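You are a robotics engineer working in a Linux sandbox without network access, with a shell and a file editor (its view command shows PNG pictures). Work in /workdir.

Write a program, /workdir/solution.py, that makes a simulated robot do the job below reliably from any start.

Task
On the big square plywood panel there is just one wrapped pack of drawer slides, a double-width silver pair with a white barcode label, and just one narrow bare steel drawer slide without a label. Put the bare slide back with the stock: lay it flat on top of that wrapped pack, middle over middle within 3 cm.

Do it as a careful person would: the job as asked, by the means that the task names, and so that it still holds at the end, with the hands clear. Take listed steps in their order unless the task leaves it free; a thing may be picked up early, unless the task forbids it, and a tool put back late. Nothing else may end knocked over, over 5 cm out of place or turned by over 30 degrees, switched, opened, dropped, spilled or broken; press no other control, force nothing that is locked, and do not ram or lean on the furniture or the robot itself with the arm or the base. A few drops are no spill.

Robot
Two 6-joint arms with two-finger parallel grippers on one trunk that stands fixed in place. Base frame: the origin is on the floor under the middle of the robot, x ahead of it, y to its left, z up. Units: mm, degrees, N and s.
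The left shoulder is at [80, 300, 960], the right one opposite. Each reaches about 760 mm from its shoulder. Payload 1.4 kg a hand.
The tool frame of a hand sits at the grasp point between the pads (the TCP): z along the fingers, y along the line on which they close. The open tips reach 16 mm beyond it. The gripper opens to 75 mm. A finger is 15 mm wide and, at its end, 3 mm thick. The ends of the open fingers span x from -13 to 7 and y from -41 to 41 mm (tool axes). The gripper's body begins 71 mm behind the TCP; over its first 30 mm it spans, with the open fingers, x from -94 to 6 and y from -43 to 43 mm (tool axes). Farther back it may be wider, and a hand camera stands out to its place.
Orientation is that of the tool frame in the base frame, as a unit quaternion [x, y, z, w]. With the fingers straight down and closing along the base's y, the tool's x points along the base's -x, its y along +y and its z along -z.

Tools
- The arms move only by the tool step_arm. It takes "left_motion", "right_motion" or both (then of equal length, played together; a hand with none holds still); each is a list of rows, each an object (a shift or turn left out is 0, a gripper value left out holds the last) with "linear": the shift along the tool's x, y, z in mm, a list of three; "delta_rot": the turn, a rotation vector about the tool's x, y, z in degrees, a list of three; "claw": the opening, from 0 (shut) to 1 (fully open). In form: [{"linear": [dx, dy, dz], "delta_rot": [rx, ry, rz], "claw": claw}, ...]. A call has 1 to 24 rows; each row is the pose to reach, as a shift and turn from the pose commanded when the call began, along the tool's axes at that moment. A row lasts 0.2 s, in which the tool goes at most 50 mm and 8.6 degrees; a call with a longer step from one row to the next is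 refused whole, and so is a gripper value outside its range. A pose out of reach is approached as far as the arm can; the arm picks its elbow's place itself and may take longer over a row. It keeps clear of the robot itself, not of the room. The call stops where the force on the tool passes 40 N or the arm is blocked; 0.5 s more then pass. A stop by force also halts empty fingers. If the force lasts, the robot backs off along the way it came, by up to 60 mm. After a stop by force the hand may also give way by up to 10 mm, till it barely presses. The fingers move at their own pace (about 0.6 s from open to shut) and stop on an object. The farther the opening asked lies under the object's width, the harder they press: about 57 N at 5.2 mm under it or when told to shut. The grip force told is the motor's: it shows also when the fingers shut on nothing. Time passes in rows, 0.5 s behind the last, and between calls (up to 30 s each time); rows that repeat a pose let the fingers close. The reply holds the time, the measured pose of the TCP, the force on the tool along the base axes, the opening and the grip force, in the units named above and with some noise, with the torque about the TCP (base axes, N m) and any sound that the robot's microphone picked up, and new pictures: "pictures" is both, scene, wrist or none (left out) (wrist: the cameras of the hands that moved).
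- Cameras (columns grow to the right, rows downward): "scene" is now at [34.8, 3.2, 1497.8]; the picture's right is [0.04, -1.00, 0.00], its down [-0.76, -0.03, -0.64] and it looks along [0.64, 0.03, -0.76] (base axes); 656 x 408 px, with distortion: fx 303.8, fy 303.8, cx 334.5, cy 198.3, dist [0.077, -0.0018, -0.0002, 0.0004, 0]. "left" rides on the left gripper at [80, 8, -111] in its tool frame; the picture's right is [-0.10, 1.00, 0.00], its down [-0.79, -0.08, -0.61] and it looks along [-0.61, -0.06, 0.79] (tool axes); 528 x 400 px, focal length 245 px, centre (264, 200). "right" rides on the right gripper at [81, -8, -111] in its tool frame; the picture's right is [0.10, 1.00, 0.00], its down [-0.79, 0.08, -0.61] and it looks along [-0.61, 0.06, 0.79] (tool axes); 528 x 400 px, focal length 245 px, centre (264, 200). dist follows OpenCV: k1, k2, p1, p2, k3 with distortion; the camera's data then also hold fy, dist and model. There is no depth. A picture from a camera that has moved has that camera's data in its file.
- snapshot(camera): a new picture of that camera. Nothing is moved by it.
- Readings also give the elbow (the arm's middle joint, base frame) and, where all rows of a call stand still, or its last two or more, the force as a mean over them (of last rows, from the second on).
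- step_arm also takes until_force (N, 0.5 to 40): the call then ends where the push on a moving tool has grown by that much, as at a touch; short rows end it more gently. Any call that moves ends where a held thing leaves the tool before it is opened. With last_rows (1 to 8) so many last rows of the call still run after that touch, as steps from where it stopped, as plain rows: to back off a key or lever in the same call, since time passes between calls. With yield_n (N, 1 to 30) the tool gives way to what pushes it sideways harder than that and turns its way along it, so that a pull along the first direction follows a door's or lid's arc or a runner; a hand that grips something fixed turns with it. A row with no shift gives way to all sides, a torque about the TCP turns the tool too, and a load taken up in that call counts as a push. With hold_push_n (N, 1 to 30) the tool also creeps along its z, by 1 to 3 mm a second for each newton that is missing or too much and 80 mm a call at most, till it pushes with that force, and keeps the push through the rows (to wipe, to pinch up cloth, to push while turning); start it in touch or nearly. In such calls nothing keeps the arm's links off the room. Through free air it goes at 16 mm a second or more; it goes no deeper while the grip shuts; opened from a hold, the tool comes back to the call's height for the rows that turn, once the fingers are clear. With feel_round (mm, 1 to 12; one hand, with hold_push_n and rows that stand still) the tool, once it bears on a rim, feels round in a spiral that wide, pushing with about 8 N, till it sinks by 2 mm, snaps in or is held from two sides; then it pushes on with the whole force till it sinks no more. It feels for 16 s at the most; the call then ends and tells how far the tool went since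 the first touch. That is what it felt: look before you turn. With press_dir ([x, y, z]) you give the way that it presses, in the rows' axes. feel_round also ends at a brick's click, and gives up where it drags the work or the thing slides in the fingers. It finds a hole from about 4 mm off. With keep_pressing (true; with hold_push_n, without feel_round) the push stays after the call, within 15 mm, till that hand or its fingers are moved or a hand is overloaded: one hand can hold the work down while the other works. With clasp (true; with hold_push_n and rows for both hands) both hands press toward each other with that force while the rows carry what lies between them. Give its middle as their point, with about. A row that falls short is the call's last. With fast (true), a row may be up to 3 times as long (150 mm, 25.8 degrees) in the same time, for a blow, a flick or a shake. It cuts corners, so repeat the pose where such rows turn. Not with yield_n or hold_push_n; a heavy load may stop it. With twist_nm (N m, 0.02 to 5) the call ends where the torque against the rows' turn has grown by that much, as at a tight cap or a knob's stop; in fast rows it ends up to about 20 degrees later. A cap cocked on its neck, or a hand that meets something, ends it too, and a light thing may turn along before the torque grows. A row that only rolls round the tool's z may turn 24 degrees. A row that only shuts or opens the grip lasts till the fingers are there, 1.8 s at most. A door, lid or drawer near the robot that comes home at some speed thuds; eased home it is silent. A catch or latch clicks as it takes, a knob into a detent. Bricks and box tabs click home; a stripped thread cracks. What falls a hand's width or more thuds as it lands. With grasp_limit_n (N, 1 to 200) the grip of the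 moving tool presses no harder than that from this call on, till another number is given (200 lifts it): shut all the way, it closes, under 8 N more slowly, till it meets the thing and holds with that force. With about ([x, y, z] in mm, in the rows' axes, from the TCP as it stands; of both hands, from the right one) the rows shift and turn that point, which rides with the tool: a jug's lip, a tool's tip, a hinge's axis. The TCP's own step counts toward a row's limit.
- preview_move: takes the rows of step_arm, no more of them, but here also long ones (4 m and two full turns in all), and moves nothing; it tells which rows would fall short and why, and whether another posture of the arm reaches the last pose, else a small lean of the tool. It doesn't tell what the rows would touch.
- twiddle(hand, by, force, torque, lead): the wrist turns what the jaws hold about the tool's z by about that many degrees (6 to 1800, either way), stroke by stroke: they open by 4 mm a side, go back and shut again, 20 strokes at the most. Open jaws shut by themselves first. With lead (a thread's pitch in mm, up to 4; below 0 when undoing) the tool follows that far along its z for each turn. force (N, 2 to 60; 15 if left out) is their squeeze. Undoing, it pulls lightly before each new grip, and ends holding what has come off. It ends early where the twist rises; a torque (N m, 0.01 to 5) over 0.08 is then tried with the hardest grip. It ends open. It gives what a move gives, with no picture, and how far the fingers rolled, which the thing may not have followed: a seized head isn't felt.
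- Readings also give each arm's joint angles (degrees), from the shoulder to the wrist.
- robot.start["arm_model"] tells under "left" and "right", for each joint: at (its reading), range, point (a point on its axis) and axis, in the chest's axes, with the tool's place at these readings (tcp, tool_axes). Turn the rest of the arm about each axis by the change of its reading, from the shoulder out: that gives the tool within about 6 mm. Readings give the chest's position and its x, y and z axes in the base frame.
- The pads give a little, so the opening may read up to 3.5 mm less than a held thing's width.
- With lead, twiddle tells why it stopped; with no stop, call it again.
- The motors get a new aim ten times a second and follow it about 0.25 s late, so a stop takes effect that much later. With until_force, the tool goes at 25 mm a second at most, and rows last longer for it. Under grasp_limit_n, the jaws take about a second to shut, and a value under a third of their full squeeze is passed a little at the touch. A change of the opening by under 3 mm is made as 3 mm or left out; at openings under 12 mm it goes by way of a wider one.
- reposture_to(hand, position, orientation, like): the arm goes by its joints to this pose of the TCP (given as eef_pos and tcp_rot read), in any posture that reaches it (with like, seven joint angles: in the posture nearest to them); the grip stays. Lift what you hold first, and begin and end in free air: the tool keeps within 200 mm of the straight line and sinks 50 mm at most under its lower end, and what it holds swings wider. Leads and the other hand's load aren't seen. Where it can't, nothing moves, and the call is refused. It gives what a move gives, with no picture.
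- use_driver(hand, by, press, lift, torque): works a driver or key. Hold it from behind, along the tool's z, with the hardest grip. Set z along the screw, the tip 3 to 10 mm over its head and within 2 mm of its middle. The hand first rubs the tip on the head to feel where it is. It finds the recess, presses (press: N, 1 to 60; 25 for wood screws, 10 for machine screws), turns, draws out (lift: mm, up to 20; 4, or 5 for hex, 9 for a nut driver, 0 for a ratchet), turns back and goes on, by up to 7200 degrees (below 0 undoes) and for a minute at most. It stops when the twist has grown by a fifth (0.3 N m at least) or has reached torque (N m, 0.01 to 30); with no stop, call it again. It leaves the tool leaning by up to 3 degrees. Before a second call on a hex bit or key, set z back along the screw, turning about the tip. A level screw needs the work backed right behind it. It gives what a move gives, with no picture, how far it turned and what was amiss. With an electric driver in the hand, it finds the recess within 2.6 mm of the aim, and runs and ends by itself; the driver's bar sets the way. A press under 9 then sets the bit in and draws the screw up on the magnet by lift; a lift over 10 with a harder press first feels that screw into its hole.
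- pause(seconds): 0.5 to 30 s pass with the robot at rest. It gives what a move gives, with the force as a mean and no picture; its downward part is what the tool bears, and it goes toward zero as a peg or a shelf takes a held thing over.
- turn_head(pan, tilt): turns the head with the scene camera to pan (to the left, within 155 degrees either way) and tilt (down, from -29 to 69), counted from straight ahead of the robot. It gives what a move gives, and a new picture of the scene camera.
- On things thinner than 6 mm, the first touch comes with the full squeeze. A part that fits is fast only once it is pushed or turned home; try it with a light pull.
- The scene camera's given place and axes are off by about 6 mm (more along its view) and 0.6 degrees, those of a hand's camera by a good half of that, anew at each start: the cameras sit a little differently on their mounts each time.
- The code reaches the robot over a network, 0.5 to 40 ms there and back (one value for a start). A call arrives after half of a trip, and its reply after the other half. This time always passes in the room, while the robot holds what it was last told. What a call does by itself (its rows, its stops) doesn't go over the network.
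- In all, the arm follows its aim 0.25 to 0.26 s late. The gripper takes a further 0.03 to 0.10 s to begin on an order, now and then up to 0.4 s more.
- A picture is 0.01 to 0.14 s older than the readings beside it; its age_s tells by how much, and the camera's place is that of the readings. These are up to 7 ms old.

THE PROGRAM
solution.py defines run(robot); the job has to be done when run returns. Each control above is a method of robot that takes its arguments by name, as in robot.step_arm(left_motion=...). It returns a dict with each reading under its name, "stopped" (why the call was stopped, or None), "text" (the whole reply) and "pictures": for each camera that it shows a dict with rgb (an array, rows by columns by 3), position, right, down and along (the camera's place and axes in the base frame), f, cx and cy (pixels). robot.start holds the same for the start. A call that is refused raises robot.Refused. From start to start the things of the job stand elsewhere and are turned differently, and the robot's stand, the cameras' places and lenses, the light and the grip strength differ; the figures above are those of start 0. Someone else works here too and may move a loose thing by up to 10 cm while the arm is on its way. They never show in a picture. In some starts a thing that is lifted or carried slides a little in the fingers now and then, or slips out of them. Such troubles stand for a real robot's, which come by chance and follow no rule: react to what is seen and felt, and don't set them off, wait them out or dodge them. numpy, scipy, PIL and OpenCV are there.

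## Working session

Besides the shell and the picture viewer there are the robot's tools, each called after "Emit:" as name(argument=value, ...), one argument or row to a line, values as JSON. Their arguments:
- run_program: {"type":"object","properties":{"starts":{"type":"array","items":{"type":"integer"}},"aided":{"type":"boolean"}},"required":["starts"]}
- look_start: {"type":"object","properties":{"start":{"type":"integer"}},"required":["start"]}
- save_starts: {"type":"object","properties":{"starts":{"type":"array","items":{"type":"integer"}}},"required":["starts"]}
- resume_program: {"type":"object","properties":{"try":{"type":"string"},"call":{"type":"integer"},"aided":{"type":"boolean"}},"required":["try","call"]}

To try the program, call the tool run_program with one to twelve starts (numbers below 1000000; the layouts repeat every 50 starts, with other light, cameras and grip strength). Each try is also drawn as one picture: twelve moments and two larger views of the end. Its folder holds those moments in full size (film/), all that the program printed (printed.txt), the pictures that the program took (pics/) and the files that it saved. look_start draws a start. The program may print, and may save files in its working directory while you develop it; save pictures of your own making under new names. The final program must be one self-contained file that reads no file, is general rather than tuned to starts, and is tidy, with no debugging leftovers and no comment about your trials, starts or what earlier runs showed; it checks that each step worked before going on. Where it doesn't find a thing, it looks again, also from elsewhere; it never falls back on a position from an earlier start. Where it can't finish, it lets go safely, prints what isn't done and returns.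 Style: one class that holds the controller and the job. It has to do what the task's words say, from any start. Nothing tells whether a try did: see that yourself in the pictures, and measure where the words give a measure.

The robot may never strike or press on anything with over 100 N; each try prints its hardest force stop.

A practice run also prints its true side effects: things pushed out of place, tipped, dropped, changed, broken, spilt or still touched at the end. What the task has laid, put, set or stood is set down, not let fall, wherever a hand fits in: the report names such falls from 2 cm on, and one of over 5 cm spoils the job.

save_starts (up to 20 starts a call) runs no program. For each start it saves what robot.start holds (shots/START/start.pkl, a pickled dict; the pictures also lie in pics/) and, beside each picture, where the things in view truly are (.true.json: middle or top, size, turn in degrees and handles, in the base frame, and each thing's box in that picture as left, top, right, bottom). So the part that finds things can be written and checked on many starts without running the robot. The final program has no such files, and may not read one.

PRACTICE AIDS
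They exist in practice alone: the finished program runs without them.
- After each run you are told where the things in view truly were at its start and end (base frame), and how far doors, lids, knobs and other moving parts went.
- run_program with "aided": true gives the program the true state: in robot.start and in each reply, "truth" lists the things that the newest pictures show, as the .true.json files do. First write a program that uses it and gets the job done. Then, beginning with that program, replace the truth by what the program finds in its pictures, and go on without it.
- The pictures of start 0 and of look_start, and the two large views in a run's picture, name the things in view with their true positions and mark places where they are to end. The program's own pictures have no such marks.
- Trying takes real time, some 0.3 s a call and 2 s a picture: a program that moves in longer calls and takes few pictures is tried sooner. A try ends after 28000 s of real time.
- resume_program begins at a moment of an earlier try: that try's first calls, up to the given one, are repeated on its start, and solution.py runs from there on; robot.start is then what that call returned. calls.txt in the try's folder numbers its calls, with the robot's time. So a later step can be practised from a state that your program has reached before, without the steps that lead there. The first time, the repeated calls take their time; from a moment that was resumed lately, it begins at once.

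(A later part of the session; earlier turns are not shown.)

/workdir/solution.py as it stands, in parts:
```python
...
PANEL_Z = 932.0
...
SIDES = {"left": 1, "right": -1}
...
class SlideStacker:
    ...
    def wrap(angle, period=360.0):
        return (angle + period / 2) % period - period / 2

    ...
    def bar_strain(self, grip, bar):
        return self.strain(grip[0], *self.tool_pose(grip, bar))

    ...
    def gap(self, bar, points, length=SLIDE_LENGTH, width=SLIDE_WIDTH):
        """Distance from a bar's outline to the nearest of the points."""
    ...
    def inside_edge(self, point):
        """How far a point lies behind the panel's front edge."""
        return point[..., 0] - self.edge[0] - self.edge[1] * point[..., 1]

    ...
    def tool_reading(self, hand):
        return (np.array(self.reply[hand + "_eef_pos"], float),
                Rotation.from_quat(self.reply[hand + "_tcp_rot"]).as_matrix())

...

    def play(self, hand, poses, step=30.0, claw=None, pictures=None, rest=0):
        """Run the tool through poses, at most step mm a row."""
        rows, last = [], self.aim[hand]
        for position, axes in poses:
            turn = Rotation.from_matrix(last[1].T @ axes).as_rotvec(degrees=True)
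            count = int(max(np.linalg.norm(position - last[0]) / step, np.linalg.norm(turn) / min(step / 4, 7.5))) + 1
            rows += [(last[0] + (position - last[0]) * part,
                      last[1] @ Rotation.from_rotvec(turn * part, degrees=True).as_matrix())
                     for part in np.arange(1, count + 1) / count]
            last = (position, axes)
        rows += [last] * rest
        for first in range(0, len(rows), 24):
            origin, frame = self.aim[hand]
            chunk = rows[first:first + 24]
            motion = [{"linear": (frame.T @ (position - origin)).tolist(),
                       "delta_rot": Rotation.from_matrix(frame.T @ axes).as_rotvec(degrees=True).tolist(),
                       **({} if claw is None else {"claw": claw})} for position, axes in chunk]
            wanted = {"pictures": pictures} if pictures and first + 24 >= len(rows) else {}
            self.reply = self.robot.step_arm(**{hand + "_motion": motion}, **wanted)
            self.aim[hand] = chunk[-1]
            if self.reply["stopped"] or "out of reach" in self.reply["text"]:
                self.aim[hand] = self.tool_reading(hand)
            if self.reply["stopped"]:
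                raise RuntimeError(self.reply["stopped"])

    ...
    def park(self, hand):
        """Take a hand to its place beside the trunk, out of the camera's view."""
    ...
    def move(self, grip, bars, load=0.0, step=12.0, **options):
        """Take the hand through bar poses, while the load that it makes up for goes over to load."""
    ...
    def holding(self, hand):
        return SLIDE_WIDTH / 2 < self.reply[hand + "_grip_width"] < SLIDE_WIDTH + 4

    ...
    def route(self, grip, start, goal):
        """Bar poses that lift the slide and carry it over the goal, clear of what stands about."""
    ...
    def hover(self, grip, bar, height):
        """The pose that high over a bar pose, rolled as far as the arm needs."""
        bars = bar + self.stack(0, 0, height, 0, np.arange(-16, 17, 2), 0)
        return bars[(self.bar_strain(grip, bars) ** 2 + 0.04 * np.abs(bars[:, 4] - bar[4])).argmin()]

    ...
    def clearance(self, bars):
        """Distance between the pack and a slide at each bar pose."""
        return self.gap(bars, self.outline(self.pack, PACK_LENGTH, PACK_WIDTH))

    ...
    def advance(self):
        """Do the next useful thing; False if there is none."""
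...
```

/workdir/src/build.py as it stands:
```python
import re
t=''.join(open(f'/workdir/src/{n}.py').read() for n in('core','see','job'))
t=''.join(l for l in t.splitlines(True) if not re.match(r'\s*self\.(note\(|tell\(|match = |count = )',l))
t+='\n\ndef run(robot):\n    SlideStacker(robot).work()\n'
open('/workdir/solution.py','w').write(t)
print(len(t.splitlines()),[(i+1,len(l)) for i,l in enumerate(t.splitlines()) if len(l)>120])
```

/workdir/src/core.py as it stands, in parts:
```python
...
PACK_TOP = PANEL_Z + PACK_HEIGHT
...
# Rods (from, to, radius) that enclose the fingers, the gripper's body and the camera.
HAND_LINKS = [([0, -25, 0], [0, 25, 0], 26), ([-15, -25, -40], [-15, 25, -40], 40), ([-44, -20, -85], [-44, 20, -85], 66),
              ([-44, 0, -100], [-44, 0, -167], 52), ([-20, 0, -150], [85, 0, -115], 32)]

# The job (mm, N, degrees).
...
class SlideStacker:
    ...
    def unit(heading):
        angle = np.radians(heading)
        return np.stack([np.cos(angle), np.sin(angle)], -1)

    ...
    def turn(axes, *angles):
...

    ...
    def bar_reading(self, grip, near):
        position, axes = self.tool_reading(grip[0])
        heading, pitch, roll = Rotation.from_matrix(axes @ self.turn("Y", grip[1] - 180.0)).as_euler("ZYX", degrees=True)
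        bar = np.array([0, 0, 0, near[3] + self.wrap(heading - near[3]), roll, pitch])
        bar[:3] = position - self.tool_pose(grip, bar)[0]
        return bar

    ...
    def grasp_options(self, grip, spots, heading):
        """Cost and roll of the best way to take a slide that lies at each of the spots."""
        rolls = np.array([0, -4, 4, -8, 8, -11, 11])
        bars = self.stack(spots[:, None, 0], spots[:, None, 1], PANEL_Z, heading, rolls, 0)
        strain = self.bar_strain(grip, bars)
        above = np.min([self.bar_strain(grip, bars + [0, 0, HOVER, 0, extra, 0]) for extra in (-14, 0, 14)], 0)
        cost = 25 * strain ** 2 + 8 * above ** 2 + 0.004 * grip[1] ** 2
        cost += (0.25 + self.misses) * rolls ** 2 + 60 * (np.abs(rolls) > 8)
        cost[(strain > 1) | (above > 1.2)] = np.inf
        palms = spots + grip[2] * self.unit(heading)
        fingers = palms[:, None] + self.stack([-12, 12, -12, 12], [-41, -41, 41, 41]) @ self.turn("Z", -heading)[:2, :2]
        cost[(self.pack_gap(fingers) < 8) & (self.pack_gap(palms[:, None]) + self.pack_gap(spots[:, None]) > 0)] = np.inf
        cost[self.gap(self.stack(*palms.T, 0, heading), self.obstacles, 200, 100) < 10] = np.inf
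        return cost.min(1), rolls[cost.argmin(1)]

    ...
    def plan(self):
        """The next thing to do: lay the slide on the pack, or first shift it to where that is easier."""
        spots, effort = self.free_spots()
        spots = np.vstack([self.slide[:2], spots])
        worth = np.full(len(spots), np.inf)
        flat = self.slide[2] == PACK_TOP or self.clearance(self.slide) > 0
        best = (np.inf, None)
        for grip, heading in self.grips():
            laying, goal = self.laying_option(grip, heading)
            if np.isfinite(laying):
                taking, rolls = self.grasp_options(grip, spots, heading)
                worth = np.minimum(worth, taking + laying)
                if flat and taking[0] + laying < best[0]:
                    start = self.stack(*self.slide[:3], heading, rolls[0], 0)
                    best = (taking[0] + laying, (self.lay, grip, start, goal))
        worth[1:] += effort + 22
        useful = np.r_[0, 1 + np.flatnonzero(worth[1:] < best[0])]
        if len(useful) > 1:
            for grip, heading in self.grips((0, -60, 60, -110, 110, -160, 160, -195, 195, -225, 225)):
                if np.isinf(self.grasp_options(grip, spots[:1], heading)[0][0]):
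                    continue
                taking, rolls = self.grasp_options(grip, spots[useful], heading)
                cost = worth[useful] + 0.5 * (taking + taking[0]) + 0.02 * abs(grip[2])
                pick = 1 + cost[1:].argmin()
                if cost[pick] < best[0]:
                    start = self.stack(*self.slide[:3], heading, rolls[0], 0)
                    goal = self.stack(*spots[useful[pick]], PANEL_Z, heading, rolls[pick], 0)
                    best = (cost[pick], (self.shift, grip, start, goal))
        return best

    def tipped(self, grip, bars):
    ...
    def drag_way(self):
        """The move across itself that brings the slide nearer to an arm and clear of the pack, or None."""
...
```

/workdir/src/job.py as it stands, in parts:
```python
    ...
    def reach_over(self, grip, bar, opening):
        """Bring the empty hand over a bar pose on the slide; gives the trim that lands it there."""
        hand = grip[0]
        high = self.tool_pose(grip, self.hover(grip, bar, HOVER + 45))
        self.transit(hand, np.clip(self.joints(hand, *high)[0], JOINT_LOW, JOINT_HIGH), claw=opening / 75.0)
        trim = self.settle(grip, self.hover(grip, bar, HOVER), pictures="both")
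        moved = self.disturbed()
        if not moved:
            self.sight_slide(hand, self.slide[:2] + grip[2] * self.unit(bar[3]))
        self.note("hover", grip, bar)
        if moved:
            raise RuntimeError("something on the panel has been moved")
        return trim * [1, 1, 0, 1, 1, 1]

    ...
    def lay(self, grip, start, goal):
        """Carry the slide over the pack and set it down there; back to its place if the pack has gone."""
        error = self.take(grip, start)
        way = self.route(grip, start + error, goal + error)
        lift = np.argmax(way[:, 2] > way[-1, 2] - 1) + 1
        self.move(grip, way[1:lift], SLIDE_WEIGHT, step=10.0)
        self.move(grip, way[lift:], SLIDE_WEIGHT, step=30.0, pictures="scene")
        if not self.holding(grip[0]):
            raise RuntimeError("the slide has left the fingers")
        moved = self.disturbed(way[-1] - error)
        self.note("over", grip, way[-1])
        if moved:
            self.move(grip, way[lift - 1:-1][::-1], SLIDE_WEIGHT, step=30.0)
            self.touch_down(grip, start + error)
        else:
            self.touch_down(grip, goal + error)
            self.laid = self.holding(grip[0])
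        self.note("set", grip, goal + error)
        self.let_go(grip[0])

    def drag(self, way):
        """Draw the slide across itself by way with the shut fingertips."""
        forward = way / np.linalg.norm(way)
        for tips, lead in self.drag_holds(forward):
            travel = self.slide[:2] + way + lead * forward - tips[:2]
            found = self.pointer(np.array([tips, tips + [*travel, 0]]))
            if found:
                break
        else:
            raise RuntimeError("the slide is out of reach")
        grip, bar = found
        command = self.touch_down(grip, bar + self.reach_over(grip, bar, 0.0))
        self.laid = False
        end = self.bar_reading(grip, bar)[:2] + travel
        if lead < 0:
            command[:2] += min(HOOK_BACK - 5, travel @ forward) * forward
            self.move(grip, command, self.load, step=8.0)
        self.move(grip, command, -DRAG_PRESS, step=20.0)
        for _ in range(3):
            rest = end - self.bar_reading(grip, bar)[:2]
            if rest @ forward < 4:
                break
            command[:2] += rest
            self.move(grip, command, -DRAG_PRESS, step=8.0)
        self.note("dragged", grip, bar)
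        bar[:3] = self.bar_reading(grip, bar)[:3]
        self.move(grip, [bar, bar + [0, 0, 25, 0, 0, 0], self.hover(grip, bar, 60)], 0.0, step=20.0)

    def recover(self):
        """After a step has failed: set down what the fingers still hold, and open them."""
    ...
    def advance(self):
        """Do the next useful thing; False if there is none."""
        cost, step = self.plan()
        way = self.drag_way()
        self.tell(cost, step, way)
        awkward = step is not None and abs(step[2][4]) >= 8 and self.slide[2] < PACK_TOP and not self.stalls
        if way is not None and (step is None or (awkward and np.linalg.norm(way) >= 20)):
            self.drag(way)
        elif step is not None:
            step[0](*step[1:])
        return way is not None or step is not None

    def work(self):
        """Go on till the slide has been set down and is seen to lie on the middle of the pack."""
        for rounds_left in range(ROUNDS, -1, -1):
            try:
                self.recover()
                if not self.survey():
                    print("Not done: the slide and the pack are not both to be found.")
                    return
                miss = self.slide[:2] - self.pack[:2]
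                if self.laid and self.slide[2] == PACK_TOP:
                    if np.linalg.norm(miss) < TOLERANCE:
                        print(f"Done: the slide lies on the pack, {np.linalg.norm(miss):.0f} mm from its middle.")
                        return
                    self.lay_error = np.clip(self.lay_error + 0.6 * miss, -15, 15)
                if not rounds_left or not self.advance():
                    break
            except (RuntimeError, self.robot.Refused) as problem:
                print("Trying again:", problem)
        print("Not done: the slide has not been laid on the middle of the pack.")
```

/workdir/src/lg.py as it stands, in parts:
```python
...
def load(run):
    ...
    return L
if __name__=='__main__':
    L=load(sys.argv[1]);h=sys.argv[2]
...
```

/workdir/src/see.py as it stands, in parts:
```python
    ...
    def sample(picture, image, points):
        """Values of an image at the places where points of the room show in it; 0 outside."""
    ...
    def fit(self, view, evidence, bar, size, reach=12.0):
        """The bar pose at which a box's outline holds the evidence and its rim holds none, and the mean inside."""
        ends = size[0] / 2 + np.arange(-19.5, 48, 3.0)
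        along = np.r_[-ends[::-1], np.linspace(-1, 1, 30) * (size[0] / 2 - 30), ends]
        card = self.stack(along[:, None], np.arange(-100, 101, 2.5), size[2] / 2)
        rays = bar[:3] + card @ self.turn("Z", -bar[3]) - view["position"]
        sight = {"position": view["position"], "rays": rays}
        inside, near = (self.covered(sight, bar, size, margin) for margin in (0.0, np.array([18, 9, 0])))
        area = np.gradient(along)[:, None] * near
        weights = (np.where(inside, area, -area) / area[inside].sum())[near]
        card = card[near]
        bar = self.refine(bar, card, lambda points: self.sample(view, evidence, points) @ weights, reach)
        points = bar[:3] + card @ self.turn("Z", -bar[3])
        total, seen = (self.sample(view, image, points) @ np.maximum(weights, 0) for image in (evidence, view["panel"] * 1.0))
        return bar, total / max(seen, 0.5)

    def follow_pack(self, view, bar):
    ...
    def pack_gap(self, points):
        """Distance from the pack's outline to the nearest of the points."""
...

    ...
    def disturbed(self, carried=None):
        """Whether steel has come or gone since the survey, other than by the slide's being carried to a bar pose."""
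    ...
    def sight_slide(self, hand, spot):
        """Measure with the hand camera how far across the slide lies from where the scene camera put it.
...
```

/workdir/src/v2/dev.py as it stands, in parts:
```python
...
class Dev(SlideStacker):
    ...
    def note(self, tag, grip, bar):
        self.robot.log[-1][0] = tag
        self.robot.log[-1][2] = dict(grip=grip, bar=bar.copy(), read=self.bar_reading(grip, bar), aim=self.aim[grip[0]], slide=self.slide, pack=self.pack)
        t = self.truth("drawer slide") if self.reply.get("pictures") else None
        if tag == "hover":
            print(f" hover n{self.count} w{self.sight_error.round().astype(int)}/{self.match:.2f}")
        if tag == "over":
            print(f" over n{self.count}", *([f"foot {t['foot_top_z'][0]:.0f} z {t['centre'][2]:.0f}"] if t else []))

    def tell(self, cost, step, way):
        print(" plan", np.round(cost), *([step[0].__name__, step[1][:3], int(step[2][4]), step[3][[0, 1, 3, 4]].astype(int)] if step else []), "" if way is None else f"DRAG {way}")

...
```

```bash
cd /workdir/src; python - <<'EOF'
c=open('core.py').read();j=open('job.py').read();s=open('see.py').read();d=open('dev.py').read()
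def rep(t,a,b):
    assert t.count(a)==1,(t.count(a),a)
    return t.replace(a,b)
j=rep(j,'''        moved = self.disturbed()
        if not moved:
            self.sight_slide(hand, self.slide[:2] + grip[2] * self.unit(bar[3]))
        self.note("hover", grip, bar)
        if moved:
            raise RuntimeError("something on the panel has been moved")
''','''        if self.disturbed():
            self.note("hover", grip, bar)
            raise RuntimeError("something on the panel has been moved")
        self.sight_slide(hand, self.slide[:2] + grip[2] * self.unit(bar[3]))
        self.note("hover", grip, bar)
''')
j=rep(j,'''"""Bring the empty hand over a bar pose on the slide; gives the trim that lands it there."""''',
 '''"""Bring the empty hand over a bar pose and look again; gives the trim that lands it there."""''')
j=rep(j,"lift = np.argmax(way[:, 2] > way[-1, 2] - 1) + 1","lift = min(np.argmax(way[:, 2] > way[-1, 2] - 1) + 1, len(way) - 1)")
j=rep(j,'''        moved = self.disturbed(way[-1] - error)
        self.note("over", grip, way[-1])
        if moved:
''','''        self.note("over", grip, way[-1])
        if self.disturbed(way[-1] - error):
            print("Putting the slide back: something on the panel has been moved")
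''')
j=rep(j,'''        cost, step = self.plan()
        way = self.drag_way()
        self.tell(cost, step, way)
        awkward = step is not None and abs(step[2][4]) >= 8 and self.slide[2] < PACK_TOP and not self.stalls
        if way is not None and (step is None or (awkward and np.linalg.norm(way) >= 20)):
            self.drag(way)
        elif step is not None:
            step[0](*step[1:])
        return way is not None or step is not None
''','''        step, way = self.plan(), self.drag_way()
        self.tell(step, way)
        if step is not None:
            action, grip, start, goal = step
            awkward = abs(start[4]) >= 8 and self.slide[2] < PACK_TOP and not self.stalls
            if not awkward or way is None or np.linalg.norm(way) < 20:
                action(grip, start, goal)
                return True
        if way is not None:
            self.drag(way)
        return way is not None
''')
c=rep(c,'''                    best = (cost[pick], (self.shift, grip, start, goal))
        return best
''','''                    best = (cost[pick], (self.shift, grip, start, goal))
        return best[1]
''')
c=rep(c,'''"""The next thing to do: lay the slide on the pack, or first shift it to where that is easier."""''',
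'''"""Action, grip, start and goal that lay the slide, or first shift it to where that is easier; or None."""''')
c=rep(c,'''HAND_LINKS = [([0, -25, 0], [0, 25, 0], 26), ([-15, -25, -40], [-15, 25, -40], 40), ([-44, -20, -85], [-44, 20, -85], 66),
              ([-44, 0, -100], [-44, 0, -167], 52), ([-20, 0, -150], [85, 0, -115], 32)]''',
'''HAND_LINKS = [([0, -25, 0], [0, 25, 0], 26), ([-15, -25, -40], [-15, 25, -40], 40),
              ([-44, -20, -85], [-44, 20, -85], 66), ([-44, 0, -100], [-44, 0, -167], 52),
              ([-20, 0, -150], [85, 0, -115], 32)]''')
c=rep(c,'''        heading, pitch, roll = Rotation.from_matrix(axes @ self.turn("Y", grip[1] - 180.0)).as_euler("ZYX", degrees=True)
''','''        slide_axes = axes @ self.turn("Y", grip[1] - 180.0)
        heading, pitch, roll = Rotation.from_matrix(slide_axes).as_euler("ZYX", degrees=True)
''')
c=rep(c,'''        cost[(self.pack_gap(fingers) < 8) & (self.pack_gap(palms[:, None]) + self.pack_gap(spots[:, None]) > 0)] = np.inf
''','''        on_pack = self.pack_gap(palms[:, None]) + self.pack_gap(spots[:, None]) == 0
        cost[(self.pack_gap(fingers) < 8) & ~on_pack] = np.inf
''')
s=rep(s,'''        total, seen = (self.sample(view, image, points) @ np.maximum(weights, 0) for image in (evidence, view["panel"] * 1.0))
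        return bar, total / max(seen, 0.5)
''','''        seen = self.sample(view, view["panel"].astype(float), points) @ np.maximum(weights, 0)
        return bar, self.sample(view, evidence, points) @ np.maximum(weights, 0) / max(seen, 0.5)
''')
d=rep(d,'''    def tell(self, cost, step, way):
        print(" plan", np.round(cost), *''','''    def tell(self, step, way):
        print(" plan", *''')
d=rep(d,'print(f" over n{self.count}", *','print(" over", *')
open('core.py','w').write(c);open('job.py','w').write(j);open('see.py','w').write(s);open('dev.py','w').write(d)
EOF
python build.py; ls ../shots | head -60 | tr '\n' ' '; cat plantest.py; cat ../edges.json | head -c 600; nproc
```

```text
913 []
0 1 10 11 12 13 14 15 16 17 18 19 2 20 21 22 23 24 25 26 27 28 29 3 30 31 32 33 34 35 36 37 38 39 4 5 6 7 8 9 import sys,json,pickle,time;sys.path.insert(0,'src')
from core import *
E=json.load(open('edges.json'));E.update({'2':512,'25':515,'27':322,'36':315,'1':320,'9':320,'33':320,'37':520})
class R: pass
for s in map(int,sys.argv[1:]) if len(sys.argv)>1 else range(40):
    r=R();r.start=pickle.load(open(f'shots/{s}/start.pkl','rb'));j=SlideStacker(r)
    t=json.load(open(f'shots/{s}/pics/000_scene.true.json'))['things']
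    j.slide=np.array([*t[0]['centre'][:2],932,t[0]['yaw'],0,0]);j.pack=np.array([*t[1]['centre'][:2],932,t[1]['yaw'],0,0]);j.edge=(E[str(s)],0)
    t0=time.time();out=f'{s:2d} S{j.slide[:2]} P{j.pack[[0,1,3]]}'
    for k in range(3):
        c,p=j.plan()
        if p is None: out+=' NONE';break
        out+=f' | {c:.0f} {p[0]} {p[1]} h{p[2][3]:.0f} r{p[2][4]:.0f} ->{p[3][[0,1,3,4]].round()}'
        if p[0]=='lay':
            w=j.route(*p[1:]);out+=f' n{len(w)} st{j.bar_strain(p[1],w).max():.1f}';break
        j.slide[:2]=p[3][:2]
    print(out.replace('. ',' ').replace('  ',' '),f'{time.time()-t0:.1f}s')
{"0": 469, "1": 381, "2": 531, "3": 474, "4": 316, "5": 323, "6": 326, "7": 316, "8": 333, "9": 370, "10": 319, "11": 311, "12": 471, "13": 319, "14": 322, "15": 320, "16": 475, "17": 468, "18": 317, "19": 320, "20": 317, "21": 325, "22": 315, "23": 326, "24": 312, "25": 524, "26": 322, "27": 402, "28": 322, "29": 458, "30": 476, "31": 331, "32": 321, "33": 381, "34": 326, "35": 323, "36": 347, "37": 526, "38": 326, "39": 321}2
```

```bash
cd /workdir/src; cat > fuzz.py <<'EOF'
import sys,json,pickle,time,traceback
sys.path.insert(0,'/workdir')
from solution import *
from multiprocessing import Pool
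np.set_printoptions(precision=0,suppress=True,linewidth=200)
E=json.load(open('/workdir/edges.json'));E.update({'2':512,'25':515,'27':385,'36':330,'1':320,'9':320,'33':380,'37':520})
class Robot:
    Refused=type('Refused',(Exception,),{})
    def __init__(s,start):
        s.start=start;s.r={k:v for k,v in start.items() if k!='pictures'};s.r.update(stopped=None,text='')
    def step_arm(s,pictures=None,**kw):
        (k,rows),=kw.items();h=k.split('_')[0]
        assert 1<=len(rows)<=24
        p=np.array(s.r[h+'_eef_pos']);R=Rotation.from_quat(s.r[h+'_tcp_rot']);lp,lr=np.zeros(3),Rotation.identity()
        for row in rows:
            q,r=np.array(row['linear']),Rotation.from_rotvec(row['delta_rot'],degrees=True)
            assert np.linalg.norm(q-lp)<=50 and np.degrees((lr.inv()*r).magnitude())<=8.6 and np.isfinite(q).all();lp,lr=q,r
            s.low=min(getattr(s,'low',1e9),(p+R.apply(q))[2])
        s.r=dict(s.r);s.r.pop('pictures',None)
        s.r[h+'_eef_pos']=p+R.apply(lp);s.r[h+'_tcp_rot']=(R*lr).as_quat()
        if 'claw' in rows[-1]: s.r[h+'_grip_width']=max(45,75*rows[-1]['claw'])
        if pictures: s.r['pictures']={'scene':1}
        return s.r
    def reposture_to(s,hand,position,orientation,like):
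        s.r=dict(s.r);s.r[hand+'_eef_pos']=position;s.r[hand+'_tcp_rot']=orientation;return s.r
class J(SlideStacker):
    def disturbed(s,carried=None): s.reply['pictures']['scene'];return False
    def sight_slide(s,*a): pass
    def touch_down(s,grip,bar,**o): s.move(grip,bar,-1.0);return bar.copy()
    def lay(s,grip,start,goal):
        w=s.route(grip,start,goal);st=s.bar_strain(grip,w).max()
        super().lay(grip,start,goal);s.log.append(f'lay{start[4]:.0f}/{goal[4]:.0f}'+(f' st{st:.1f}' if st>1.3 else '')+(f' skew{s.wrap(goal[3]-s.pack[3],180):.0f}' if abs(s.wrap(goal[3]-s.pack[3],180))>5 else ''));s.fin=True
    def shift(s,grip,start,goal): super().shift(grip,start,goal);s.log.append('shift');s.place(goal[:2])
    def drag(s,way): super().drag(way);s.log.append('drag');s.place(s.slide[:2]+way)
    def place(s,xy):
        s.slide=s.slide.copy();s.slide[:2]=xy;s.slide[2]=PACK_TOP if s.pack_gap(s.slide[None,:2])==0 else PANEL_Z
def one(a):
    n,k=a;rng=np.random.default_rng(n*100+k+int(sys.argv[2]))
    j=J(Robot(pickle.load(open(f'/workdir/shots/{n}/start.pkl','rb'))));j.log=[];j.fin=False
    t=json.load(open(f'/workdir/shots/{n}/pics/000_scene.true.json'))['things']
    j.slide=np.array([*t[0]['centre'][:2],932,t[0]['yaw'],0,0]);j.pack=np.array([*t[1]['centre'][:2],932,t[1]['yaw'],0,0]);j.edge=(E[str(n)],0)
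    tape=[q for q in t if 'tape' in q['name']]
    if tape: j.obstacles=np.array(tape[0]['centre'][:2])+np.array([[x,y] for x in(-25,0,25) for y in(-35,0,35)])
    mode=sys.argv[1]
    if mode=='drop':
        f=rng.choice([rng.uniform(0.1,1),rng.uniform(0.6,1),1]);dy=j.wrap(j.pack[3]-j.slide[3],180)
        j.slide[3]+=dy*f+rng.normal()*4;j.place(j.slide[:2]+f*(j.pack-j.slide)[:2]+rng.normal(size=2)*8)
    else:
        s0,p0=j.slide.copy(),j.pack.copy()
        while 1:
            j.slide,j.pack=s0.copy(),p0.copy();b=j.slide if k%2 else j.pack
            b[:2]+=rng.uniform(40,100)*j.unit(rng.uniform(0,360));b[3]+=rng.normal()*5
            if j.clearance(j.slide)>10 and j.inside_edge(j.slide)>22 and j.gap(b,j.obstacles,500,93)>10 and j.pack[0]<815: break
    head=f'{n} {k} S{j.slide[:4]} P{j.pack[[0,1,3]]} gap{j.clearance(j.slide):.0f}';t0=time.time()
    try:
        for r in range(10):
            for h in SIDES: j.park(h)
            if not j.advance(): j.log.append('DEADEND');break
            if j.fin: break
        else: j.log.append('LOOP')
    except Exception as e:
        j.log.append('EXC '+repr(e)+('' if isinstance(e,RuntimeError) else traceback.format_exc()))
    return head+' '+' '.join(j.log)+(f' at{j.slide[:4]}' if not j.fin else ''),j.fin,len(j.log)
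if __name__=='__main__':
    ns=eval(sys.argv[4]) if len(sys.argv)>4 else range(40)
    with Pool(2) as p: res=p.map(one,[(n,k) for n in ns for k in range(int(sys.argv[3]))],1)
    for o,f,l in res:
        if not f or l>4 or ' st' in o or 'skew' in o: print(o)
    print(sum(f for _,f,_ in res),len(res),np.bincount([l for _,_,l in res]))
EOF
export OMP_NUM_THREADS=1; time timeout 570 python fuzz.py drop 0 6
```

```text
16 0 S[801.  82. 947.  76.] P[805.  80.  75.] gap0 EXC RuntimeError('the slide is out of reach') at[801.  82. 947.  76.]
16 1 S[790.  54. 947.  82.] P[805.  80.  75.] gap0 EXC RuntimeError('the slide is out of reach') at[790.  54. 947.  82.]
16 2 S[799.  80. 947.  77.] P[805.  80.  75.] gap0 EXC RuntimeError('the slide is out of reach') at[799.  80. 947.  77.]
16 3 S[816.  86. 947.  81.] P[805.  80.  75.] gap0 EXC RuntimeError('the slide is out of reach') at[816.  86. 947.  81.]
16 4 S[784.  63. 947.  78.] P[805.  80.  75.] gap0 EXC RuntimeError('the slide is out of reach') at[784.  63. 947.  78.]
16 5 S[799.  83. 947.  72.] P[805.  80.  75.] gap0 EXC RuntimeError('the slide is out of reach') at[799.  83. 947.  72.]
25 2 S[812. 113. 947.  85.] P[812. 102. -92.] gap0 EXC RuntimeError('the slide is out of reach') at[812. 113. 947.  85.]
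25 4 S[814. 112. 947.  83.] P[812. 102. -92.] gap0 EXC RuntimeError('the slide is out of reach') at[814. 112. 947.  83.]
37 0 S[805. 114. 947.  75.] P[809. 101.  77.] gap0 EXC RuntimeError('the slide is out of reach') at[805. 114. 947.  75.]
37 2 S[815.  92. 947.  75.] P[809. 101.  77.] gap0 EXC RuntimeError('the slide is out of reach') at[815.  92. 947.  75.]
37 3 S[790.  68. 947.  75.] P[809. 101.  77.] gap0 EXC RuntimeError('the slide is out of reach') at[790.  68. 947.  75.]
37 4 S[806.  99. 947.  81.] P[809. 101.  77.] gap0 EXC RuntimeError('the slide is out of reach') at[806.  99. 947.  81.]
37 5 S[821.  98. 947.  76.] P[809. 101.  77.] gap0 EXC RuntimeError('the slide is out of reach') at[821.  98. 947.  76.]
227 240 [  0  89 111  39   1]
real	6m15.217s
user	12m0.933s
sys	0m1.341s
```

```bash
cd /workdir/src; export OMP_NUM_THREADS=1; time timeout 575 python fuzz.py move 0 6
```

```text
real	9m35.015s
user	0m0.782s
sys	0m0.162s
```

```bash
cd /workdir/src; pkill -f fuzz.py; export OMP_NUM_THREADS=1; sed -i 's/        while 1:/        for _ in range(500):/' fuzz.py; python - <<'EOF'
import json
for n in range(40):
    t=json.load(open(f'/workdir/shots/{n}/pics/000_scene.true.json'))['things']
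    print(n,t[0]['centre'][:2],t[1]['centre'][:2],t[1]['yaw'],end=' | ')
EOF
time timeout 560 python fuzz.py move 0 4
```

```text
0 [555.0, -196.0] [662.0, 108.0] -88.0 | 1 [452.0, -190.0] [600.0, 26.0] 86.0 | 2 [540.0, -64.0] [756.0, 86.0] -99.0 | 3 [526.0, -129.0] [763.0, -21.0] -80.0 | 4 [359.0, -280.0] [591.0, -62.0] 96.0 | 5 [417.0, -205.0] [654.0, 179.0] 109.0 | 6 [421.0, -123.0] [562.0, -71.0] -85.0 | 7 [467.0, -38.0] [648.0, 205.0] 95.0 | 8 [390.0, -105.0] [637.0, 220.0] -86.0 | 9 [430.0, -215.0] [588.0, -4.0] -81.0 | 10 [370.0, -248.0] [529.0, 77.0] 97.0 | 11 [357.0, -219.0] [522.0, 184.0] -85.0 | 12 [528.0, -111.0] [770.0, 136.0] -124.0 | 13 [366.0, -206.0] [572.0, 84.0] 103.0 | 14 [375.0, 135.0] [611.0, 164.0] 81.0 | 15 [404.0, -227.0] [554.0, 116.0] 90.0 | 16 [587.0, -55.0] [805.0, 80.0] 75.0 | 17 [599.0, -84.0] [736.0, 82.0] -101.0 | 18 [422.0, -39.0] [564.0, -2.0] 91.0 | 19 [368.0, -138.0] [581.0, 52.0] -77.0 | 20 [428.0, -127.0] [656.0, 191.0] -72.0 | 21 [406.0, -135.0] [575.0, 276.0] -93.0 | 22 [366.0, -124.0] [627.0, 158.0] 114.0 | 23 [381.0, -161.0] [553.0, 96.0] -92.0 | 24 [417.0, -85.0] [612.0, 129.0] 77.0 | 25 [544.0, -39.0] [812.0, 102.0] -92.0 | 26 [387.0, -209.0] [561.0, -39.0] 78.0 | 27 [397.0, -188.0] [576.0, -6.0] -86.0 | 28 [397.0, -298.0] [548.0, 18.0] -90.0 | 29 [500.0, -105.0] [719.0, -13.0] 84.0 | 30 [504.0, -74.0] [710.0, 118.0] 114.0 | 31 [460.0, -151.0] [585.0, 88.0] -82.0 | 32 [444.0, -64.0] [663.0, 176.0] -95.0 | 33 [437.0, -77.0] [593.0, -1.0] 99.0 | 34 [369.0, -204.0] [515.0, 198.0] 2.0 | 35 [356.0, -105.0] [657.0, 191.0] 75.0 | 36 [344.0, -140.0] [620.0, 81.0] -108.0 | 37 [586.0, -141.0] [809.0, 101.0] 77.0 | 38 [414.0, -236.0] [636.0, 125.0] -82.0 | 39 [375.0, -136.0] [592.0, 86.0] -93.0 | 160 160 [  0 115  34  10   1]
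real	3m23.353s
user	6m29.640s
sys	0m0.797s
```

```bash
cd /workdir/src; python - <<'EOF'
j=open('job.py').read()
def rep(t,a,b):
    assert t.count(a)==1,(t.count(a),a)
    return t.replace(a,b)
j=rep(j,'''"""Draw the slide across itself by way with the shut fingertips."""''','''"""Draw the slide across itself by way with the shut fingertips; False if they cannot get at it."""''')
j=rep(j,'''            raise RuntimeError("the slide is out of reach")
''','''            return False
''')
j=rep(j,'''self.hover(grip, bar, 60)], 0.0, step=20.0)
''','''self.hover(grip, bar, 60)], 0.0, step=20.0)
        return True
''')
a=j.index('        if step is not None:\n            action');b=j.index('    def work(')
j=j[:a]+'''        if step is None:
            return way is not None and self.drag(way)
        action, grip, start, goal = step
        awkward = abs(start[4]) >= 8 and self.slide[2] < PACK_TOP and not self.stalls
        if not (awkward and way is not None and np.linalg.norm(way) >= 20 and self.drag(way)):
            action(grip, start, goal)
        return True

'''+j[b:]
j=rep(j,'''                if not rounds_left or not self.advance():
                    break
''','''                if not rounds_left or not self.advance():
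                    print(f"Not done: the slide is {np.linalg.norm(miss):.0f} mm from the middle of the pack, "
                          "and it could not be taken and set down there.")
                    return
''')
j=rep(j,'''        print("Not done: the slide has not been laid on the middle of the pack.")
''','''        print("Not done: the arms could not be cleared for a last look at the slide.")
''')
open('job.py','w').write(j)
EOF
python build.py; timeout 300 python fuzz.py drop 1 2 '[16,2,3,12]'; cat ../solution.py | sed -n 1,90p
```

```text
914 []
16 0 S[790.  54. 947.  82.] P[805.  80.  75.] gap0 drag DEADEND at[661.  72. 932.  82.]
16 1 S[799.  80. 947.  77.] P[805.  80.  75.] gap0 drag DEADEND at[672. 110. 932.  77.]
2 0 S[770.  88. 947.  78.] P[756.  86. -99.] gap0 drag DEADEND at[643. 116. 932.  78.]
3 0 S[687. -70. 932.  93.] P[763. -21. -80.] gap0 drag DEADEND at[557. -76. 932.  93.]
3 1 S[708. -30. 932.  97.] P[763. -21. -80.] gap0 drag DEADEND at[579. -46. 932.  97.]
12 0 S[768. 152. 947.  53.] P[ 770.  136. -124.] gap0 drag DEADEND at[664. 230. 932.  53.]
12 1 S[774. 129. 947.  63.] P[ 770.  136. -124.] gap0 drag DEADEND at[658. 188. 932.  63.]
1 8 [0 0 7 1]
"""Lay the bare drawer slide on top of the wrapped pack, middle over middle."""
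import contextlib

import cv2
import numpy as np
from scipy import ndimage, stats
from scipy.spatial.transform import Rotation

# The work (mm).
PANEL_Z = 932.0
SLIDE_LENGTH, SLIDE_WIDTH, SLIDE_HEIGHT = 500.0, 45.0, 13.0
PACK_LENGTH, PACK_WIDTH, PACK_HEIGHT = 505.0, 93.0, 15.0
SLIDE_SIZE = np.array([SLIDE_LENGTH, SLIDE_WIDTH, SLIDE_HEIGHT])
PACK_SIZE = np.array([PACK_LENGTH, PACK_WIDTH, PACK_HEIGHT])
PACK_TOP = PANEL_Z + PACK_HEIGHT
SLIDE_WEIGHT = 5.4

# The arms (mm). Model joints: azimuth, shoulder, elbow, wrist pitch, wrist swing, roll.
SIDES = {"left": 1, "right": -1}
SHOULDER_OFFSET, UPPER_ARM, FOREARM, WRIST, HAND, TCP_OFFSET = 20.0, 264.0, 252.3, 73.8, 167.3, 44.3
JOINT_LOW = np.array([-140.0, -80.0, 10.0, -95.0, -84.0, -115.0])
JOINT_HIGH = np.array([140.0, 110.0, 155.0, 99.0, 84.0, 115.0])
JOINT_STIFFNESS = np.array([80.0, 80.0, 80.0, 10.0, 10.0, 10.0])
PARK_JOINTS = np.array([62.0, -8.0, 80.0, 80.0, 0.0, 30.0])
# Outer corners of the gripper's body and of its camera, in the tool frame.
HAND_HULL = np.array([[x, y, -71.0] for x in (-94, 6) for y in (-46, 46)]
                     + [[102.0, y, -100.0] for y in (-28, 28)])
# Rods (from, to, radius) that enclose the fingers, the gripper's body and the camera.
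HAND_LINKS = [([0, -25, 0], [0, 25, 0], 26), ([-15, -25, -40], [-15, 25, -40], 40),
              ([-44, -20, -85], [-44, 20, -85], 66), ([-44, 0, -100], [-44, 0, -167], 52),
              ([-20, 0, -150], [85, 0, -115], 32)]

# The job (mm, N, degrees).
HEAD_POSES = [(0, 48), (20, 44), (-20, 44), (0, 60), (8, 38), (-8, 54)]
HOVER = 42.0          # height of the fingertips for the last look before they go down
CARRY_HEIGHT = 32.0   # height of the carried slide over the pack
TRAILING = 0.02       # share of its way by which the soft arm stays behind
DRAG_PRESS = 6.0      # push of the fingertips on a slide that they draw along
DRAG_SLACK = 13.0     # way that they go before it follows
HOOK_BACK = 40.0      # how far behind its middle they go down to hook it
EDGE_MARGIN = 32.0    # least distance of its middle from the panel's front edge
EASY_REACH = 515.0    # x up to which a hand can take it from straight above
TOLERANCE = 21.0      # middle to middle, leaving room for the error of the camera
ROUNDS = 30


class SlideStacker:
    """Controller and job.

    The job goes in rounds: park the arms, find the slide and the pack, and do the next useful
    thing. A step that does not work out raises RuntimeError, and the next round looks afresh.

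    A bar pose is (x, y, z, heading, roll, pitch): the slide's middle as it would lie flat, the
    height of its lowest long edge, and its turns. Roll tips it about that edge. A grip is
    (hand, lean, offset, width): the fingers close across the slide, leaning along it. With a
    width of 0 they are shut and empty, and the bar pose is that of their tips.
    """

    def __init__(self, robot):
        self.robot = robot
        self.reply = robot.start
        self.aim = {hand: self.tool_reading(hand) for hand in SIDES}  # commanded poses
        self.load = 0.0                    # weight that the command makes up for
        self.held = None                   # grip with which the slide is held
        self.pack = None                   # bar pose
        self.slide = None                  # bar pose
        self.edge = None                   # the panel's front edge, x = offset + slope * y
        self.obstacles = np.zeros((0, 2))
        self.surveyed = None               # view of the last survey
        self.bare_pack = None              # view, pose and match of the pack with nothing on it
        self.sight_error = np.zeros(2)     # from the scene camera's places to those of the hands
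        self.lay_error = np.zeros(2)       # how far off its aim the slide comes to lie
        self.flicker = 60                  # pixels that may change without anything having moved
        self.laid = False                  # whether the slide was last set down on the pack
        self.stalls = 0                    # rounds for which the slide has stayed where it is
        self.misses = 0                    # grips that missed it

    # ------------------------------------------------------------------ geometry

    @staticmethod
    def unit(heading):
        angle = np.radians(heading)
        return np.stack([np.cos(angle), np.sin(angle)], -1)

    @staticmethod
    def wrap(angle, period=360.0):
        return (angle + period / 2) % period - period / 2

    @staticmethod
    def turn(axes, *angles):
```

Emit:
run_program(
  starts=[100,101,102,103,104,105,112,116,117,125,134,137],
)

```text
start 100: the program ran to its end; ended at 461 s after 221 calls; force stops 1, the hardest at 40 N; side effects: none; picture: runs/023_start100/film.png
truly, at the start (base frame, mm): drawer slide middle [555.0, -196.0, 938.0], turned 90.0 degrees; wrapped drawer slide pack middle [662.0, 108.0, 939.0], turned -88.0 degrees; slide inner rail middle [555.0, -201.0, 942.0], slid to -0.0 (shut 0.0, open 240.0); slide middle rail middle [555.0, -196.0, 936.0], slid to 0.0 (shut 0.0, open 240.0)
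truly, at the end (base frame, mm): drawer slide middle [667.0, 106.0, 953.0], turned 93.0 degrees; wrapped drawer slide pack middle [662.0, 108.0, 939.0], turned -88.0 degrees
truly, parts that move: slide inner rail slides from 0 (shut) to 240 (open) mm: -0 at the start, -0 to -0 on the way, 0 at the end; slide middle rail slides from 0 (shut) to 240 (open) mm: 0 at the start, 0 to 0 on the way, 0 at the end
Trying again: stopped in row 3 (right hand): the held thing left the tool; the commanded pose is now the measured one
Trying again: stopped in row 5 (right hand): the held thing left the tool; the commanded pose is now the measured one
Trying again: stopped in row 3 (left hand): the force on the tool passed its limit at 40 N (the readings are from after the stop); the commanded pose is now the measured one
Trying again: stopped in row 8 (left hand): the held thing left the tool; the commanded pose is now the measured one
Trying again: stopped in row 5 (left hand): the held thing left the tool; the commanded pose is now the measured one
Trying again: stopped in row 9 (left hand): the held thing left the tool; the commanded pose is now the measured one
Trying again: stopped in row 13 (left hand): the held thing left the tool; the commanded pose is now the measured one
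Trying again: stopped in row 13 (left hand): the held thing left the tool; the commanded pose is now the measured one
Trying again: stopped in row 14 (left hand): the held thing left the tool; the commanded pose is now the measured one
Done: the slide lies on the pack, 3 mm from its middle.

start 101: the program ran to its end; ended at 86 s after 41 calls; force stops 0; side effects: none; picture: runs/023_start101/film.png
truly, at the start (base frame, mm): drawer slide middle [452.0, -190.0, 938.0], turned 90.0 degrees; wrapped drawer slide pack middle [600.0, 26.0, 939.0], turned 86.0 degrees; slide inner rail middle [452.0, -195.0, 942.0], slid to -0.0 (shut 0.0, open 240.0); slide middle rail middle [452.0, -190.0, 936.0], slid to 0.0 (shut 0.0, open 240.0); tape measure middle [650.0, -450.0, 965.0], turned 90.0 degrees
truly, at the end (base frame, mm): drawer slide middle [604.0, 26.0, 953.0], turned 85.0 degrees; wrapped drawer slide pack middle [600.0, 26.0, 939.0], turned 86.0 degrees; tape measure middle [650.0, -450.0, 965.0], turned 90.0 degrees
truly, parts that move: slide inner rail slides from 0 (shut) to 240 (open) mm: -0 at the start, -0 to -0 on the way, 0 at the end; slide middle rail slides from 0 (shut) to 240 (open) mm: 0 at the start, 0 to 0 on the way, 0 at the end
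Trying again: stopped in row 9 (right hand): the held thing left the tool; the commanded pose is now the measured one
Done: the slide lies on the pack, 2 mm from its middle.

start 102: the program ran to its end; ended at 105 s after 52 calls; force stops 0; side effects: none; picture: runs/023_start102/film.png
truly, at the start (base frame, mm): drawer slide middle [540.0, -64.0, 938.0], turned 90.0 degrees; wrapped drawer slide pack middle [756.0, 86.0, 939.0], turned -99.0 degrees; slide inner rail middle [540.0, -69.0, 942.0], slid to 0.0 (shut 0.0, open 240.0); slide middle rail middle [540.0, -64.0, 936.0], slid to -0.0 (shut 0.0, open 240.0); tape measure middle [800.0, -400.0, 965.0], turned 90.0 degrees
truly, at the end (base frame, mm): drawer slide middle [753.0, 85.0, 953.0], turned 82.0 degrees; wrapped drawer slide pack middle [756.0, 86.0, 939.0], turned -99.0 degrees
truly, parts that move: slide inner rail slides from 0 (shut) to 240 (open) mm: 0 at the start, 0 to 0 on the way, 0 at the end; slide middle rail slides from 0 (shut) to 240 (open) mm: -0 at the start, -0 to -0 on the way, 0 at the end
Done: the slide lies on the pack, 4 mm from its middle.

start 103: the program ran to its end; ended at 58 s after 28 calls; force stops 0; side effects: none; picture: runs/023_start103/film.png
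truly, at the start (base frame, mm): drawer slide middle [526.0, -129.0, 938.0], turned 90.0 degrees; wrapped drawer slide pack middle [763.0, -21.0, 939.0], turned -80.0 degrees; slide inner rail middle [526.0, -134.0, 942.0], slid to -0.0 (shut 0.0, open 240.0); slide middle rail middle [526.0, -129.0, 936.0], slid to 0.0 (shut 0.0, open 240.0)
truly, at the end (base frame, mm): drawer slide middle [772.0, -20.0, 953.0], turned 95.0 degrees; wrapped drawer slide pack middle [763.0, -21.0, 939.0], turned -80.0 degrees
truly, parts that move: slide inner rail slides from 0 (shut) to 240 (open) mm: -0 at the start, -0 to -0 on the way, 0 at the end; slide middle rail slides from 0 (shut) to 240 (open) mm: 0 at the start, 0 to 0 on the way, 0 at the end
Done: the slide lies on the pack, 7 mm from its middle.

start 104: the program ran to its end; ended at 102 s after 54 calls; force stops 0; side effects: none; picture: runs/023_start104/film.png
truly, at the start (base frame, mm): drawer slide middle [359.0, -280.0, 938.0], turned 90.0 degrees; wrapped drawer slide pack middle [591.0, -62.0, 939.0], turned 96.0 degrees; slide inner rail middle [359.0, -285.0, 942.0], slid to -0.0 (shut 0.0, open 240.0); slide middle rail middle [359.0, -280.0, 936.0], slid to -0.0 (shut 0.0, open 240.0); tape measure middle [600.0, -400.0, 965.0], turned 90.0 degrees
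truly, at the end (base frame, mm): drawer slide middle [579.0, -53.0, 953.0], turned 97.0 degrees; wrapped drawer slide pack middle [591.0, -62.0, 939.0], turned 96.0 degrees; tape measure middle [600.0, -400.0, 965.0], turned 90.0 degrees
truly, parts that move: slide inner rail slides from 0 (shut) to 240 (open) mm: -0 at the start, -0 to -0 on the way, 0 at the end; slide middle rail slides from 0 (shut) to 240 (open) mm: -0 at the start, -0 to -0 on the way, 0 at the end
Trying again: stopped in row 11 (right hand): the held thing left the tool; the commanded pose is now the measured one
Trying again: stopped in row 10 (right hand): the held thing left the tool; the commanded pose is now the measured one
Done: the slide lies on the pack, 12 mm from its middle.

start 105: the program ran to its end; ended at 171 s after 82 calls; force stops 0; side effects: none; picture: runs/023_start105/film.png
truly, at the start (base frame, mm): drawer slide middle [417.0, -205.0, 938.0], turned 90.0 degrees; wrapped drawer slide pack middle [654.0, 179.0, 939.0], turned 109.0 degrees; slide inner rail middle [417.0, -210.0, 942.0], slid to -0.0 (shut 0.0, open 240.0); slide middle rail middle [417.0, -205.0, 936.0], slid to -0.0 (shut 0.0, open 240.0); tape measure middle [600.0, -300.0, 965.0], turned 90.0 degrees
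truly, at the end (base frame, mm): drawer slide middle [659.0, 191.0, 953.0], turned 111.0 degrees; wrapped drawer slide pack middle [654.0, 179.0, 939.0], turned 109.0 degrees
truly, parts that move: slide inner rail slides from 0 (shut) to 240 (open) mm: -0 at the start, -0 to -0 on the way, 0 at the end; slide middle rail slides from 0 (shut) to 240 (open) mm: -0 at the start, -0 to -0 on the way, 0 at the end
Trying again: stopped in row 13 (left hand): the held thing left the tool; the commanded pose is now the measured one
Trying again: stopped in row 12 (left hand): the held thing left the tool; the commanded pose is now the measured one
Done: the slide lies on the pack, 9 mm from its middle.

start 112: the program ran to its end; ended at 98 s after 49 calls; force stops 0; side effects: none; picture: runs/023_start112/film.png
truly, at the start (base frame, mm): drawer slide middle [528.0, -111.0, 938.0], turned 90.0 degrees; wrapped drawer slide pack middle [770.0, 136.0, 939.0], turned -124.0 degrees; slide inner rail middle [528.0, -116.0, 942.0], slid to -0.0 (shut 0.0, open 240.0); slide middle rail middle [528.0, -111.0, 936.0], slid to -0.0 (shut 0.0, open 240.0)
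truly, at the end (base frame, mm): drawer slide middle [777.0, 130.0, 953.0], turned 56.0 degrees; wrapped drawer slide pack middle [770.0, 136.0, 939.0], turned -124.0 degrees
truly, parts that move: slide inner rail slides from 0 (shut) to 240 (open) mm: -0 at the start, -0 to -0 on the way, 0 at the end; slide middle rail slides from 0 (shut) to 240 (open) mm: -0 at the start, -0 to -0 on the way, 0 at the end
Done: the slide lies on the pack, 6 mm from its middle.

start 116: the program ran to its end; ended at 134 s after 67 calls; force stops 0; side effects: none; picture: runs/023_start116/film.png
truly, at the start (base frame, mm): drawer slide middle [587.0, -55.0, 938.0], turned 90.0 degrees; wrapped drawer slide pack middle [805.0, 80.0, 939.0], turned 75.0 degrees; slide inner rail middle [587.0, -60.0, 942.0], slid to -0.0 (shut 0.0, open 240.0); slide middle rail middle [587.0, -55.0, 936.0], slid to -0.0 (shut 0.0, open 240.0)
truly, at the end (base frame, mm): drawer slide middle [789.0, 76.0, 953.0], turned 75.0 degrees; wrapped drawer slide pack middle [805.0, 80.0, 939.0], turned 75.0 degrees
truly, parts that move: slide inner rail slides from 0 (shut) to 240 (open) mm: -0 at the start, -0 to -0 on the way, 0 at the end; slide middle rail slides from 0 (shut) to 240 (open) mm: -0 at the start, -0 to -0 on the way, 0 at the end
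Done: the slide lies on the pack, 15 mm from its middle.

start 117: the program ran to its end; ended at 132 s after 65 calls; force stops 0; side effects: none; picture: runs/023_start117/film.png
truly, at the start (base frame, mm): drawer slide middle [599.0, -84.0, 938.0], turned 90.0 degrees; wrapped drawer slide pack middle [736.0, 82.0, 939.0], turned -101.0 degrees; slide inner rail middle [599.0, -89.0, 942.0], slid to -0.0 (shut 0.0, open 240.0); slide middle rail middle [599.0, -84.0, 936.0], slid to 0.0 (shut 0.0, open 240.0)
truly, at the end (base frame, mm): drawer slide middle [751.0, 68.0, 953.0], turned 75.0 degrees; wrapped drawer slide pack middle [736.0, 82.0, 939.0], turned -101.0 degrees
truly, parts that move: slide inner rail slides from 0 (shut) to 240 (open) mm: -0 at the start, -0 to -0 on the way, 0 at the end; slide middle rail slides from 0 (shut) to 240 (open) mm: 0 at the start, 0 to 0 on the way, 0 at the end
Done: the slide lies on the pack, 18 mm from its middle.

start 125: the program ran to its end; ended at 344 s after 163 calls; force stops 0; side effects: none; picture: runs/023_start125/film.png
truly, at the start (base frame, mm): drawer slide middle [544.0, -39.0, 938.0], turned 90.0 degrees; wrapped drawer slide pack middle [812.0, 102.0, 939.0], turned -92.0 degrees; slide inner rail middle [544.0, -44.0, 942.0], slid to -0.0 (shut 0.0, open 240.0); slide middle rail middle [544.0, -39.0, 936.0], slid to 0.0 (shut 0.0, open 240.0); tape measure middle [800.0, -400.0, 965.0], turned 90.0 degrees
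truly, at the end (base frame, mm): drawer slide middle [553.0, 74.0, 938.0], turned 85.0 degrees; wrapped drawer slide pack middle [841.0, 97.0, 939.0], turned -93.0 degrees
truly, parts that move: slide inner rail slides from 0 (shut) to 240 (open) mm: -0 at the start, -0 to 0.1 on the way, -0 at the end; slide middle rail slides from 0 (shut) to 240 (open) mm: 0 at the start, 0 to 0.1 on the way, -0 at the end
Trying again: stopped in row 15 (left hand): the arm was blocked (hand on something outside); the commanded pose is now the measured one
Not done: the slide is 286 mm from the middle of the pack, and it could not be taken and set down there.

start 134: the program ran to its end; ended at 56 s after 27 calls; force stops 0; side effects: none; picture: runs/023_start134/film.png
truly, at the start (base frame, mm): drawer slide middle [369.0, -204.0, 938.0], turned 90.0 degrees; wrapped drawer slide pack middle [515.0, 198.0, 939.0], turned 2.0 degrees; slide inner rail middle [369.0, -209.0, 942.0], slid to 0.0 (shut 0.0, open 240.0); slide middle rail middle [369.0, -204.0, 936.0], slid to 0.0 (shut 0.0, open 240.0); tape measure middle [600.0, -350.0, 965.0], turned 90.0 degrees
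truly, at the end (base frame, mm): drawer slide middle [512.0, 187.0, 953.0], turned 3.0 degrees; wrapped drawer slide pack middle [515.0, 198.0, 939.0], turned 2.0 degrees; tape measure middle [600.0, -350.0, 965.0], turned 90.0 degrees
truly, parts that move: slide inner rail slides from 0 (shut) to 240 (open) mm: 0 at the start, 0 to 0 on the way, 0 at the end; slide middle rail slides from 0 (shut) to 240 (open) mm: 0 at the start, 0 to 0 on the way, 0 at the end
Done: the slide lies on the pack, 13 mm from its middle.

start 137: the program ran to its end; ended at 133 s after 68 calls; force stops 0; side effects: none; picture: runs/023_start137/film.png
truly, at the start (base frame, mm): drawer slide middle [586.0, -141.0, 938.0], turned 90.0 degrees; wrapped drawer slide pack middle [809.0, 101.0, 939.0], turned 77.0 degrees; slide inner rail middle [586.0, -146.0, 942.0], slid to -0.0 (shut 0.0, open 240.0); slide middle rail middle [586.0, -141.0, 936.0], slid to -0.0 (shut 0.0, open 240.0); tape measure middle [800.0, -300.0, 965.0], turned 90.0 degrees
truly, at the end (base frame, mm): drawer slide middle [792.0, 96.0, 953.0], turned 77.0 degrees; wrapped drawer slide pack middle [809.0, 101.0, 939.0], turned 78.0 degrees
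truly, parts that move: slide inner rail slides from 0 (shut) to 240 (open) mm: -0 at the start, -0 to -0 on the way, 0 at the end; slide middle rail slides from 0 (shut) to 240 (open) mm: -0 at the start, -0 to -0 on the way, 0 at the end
Done: the slide lies on the pack, 16 mm from its middle.
```

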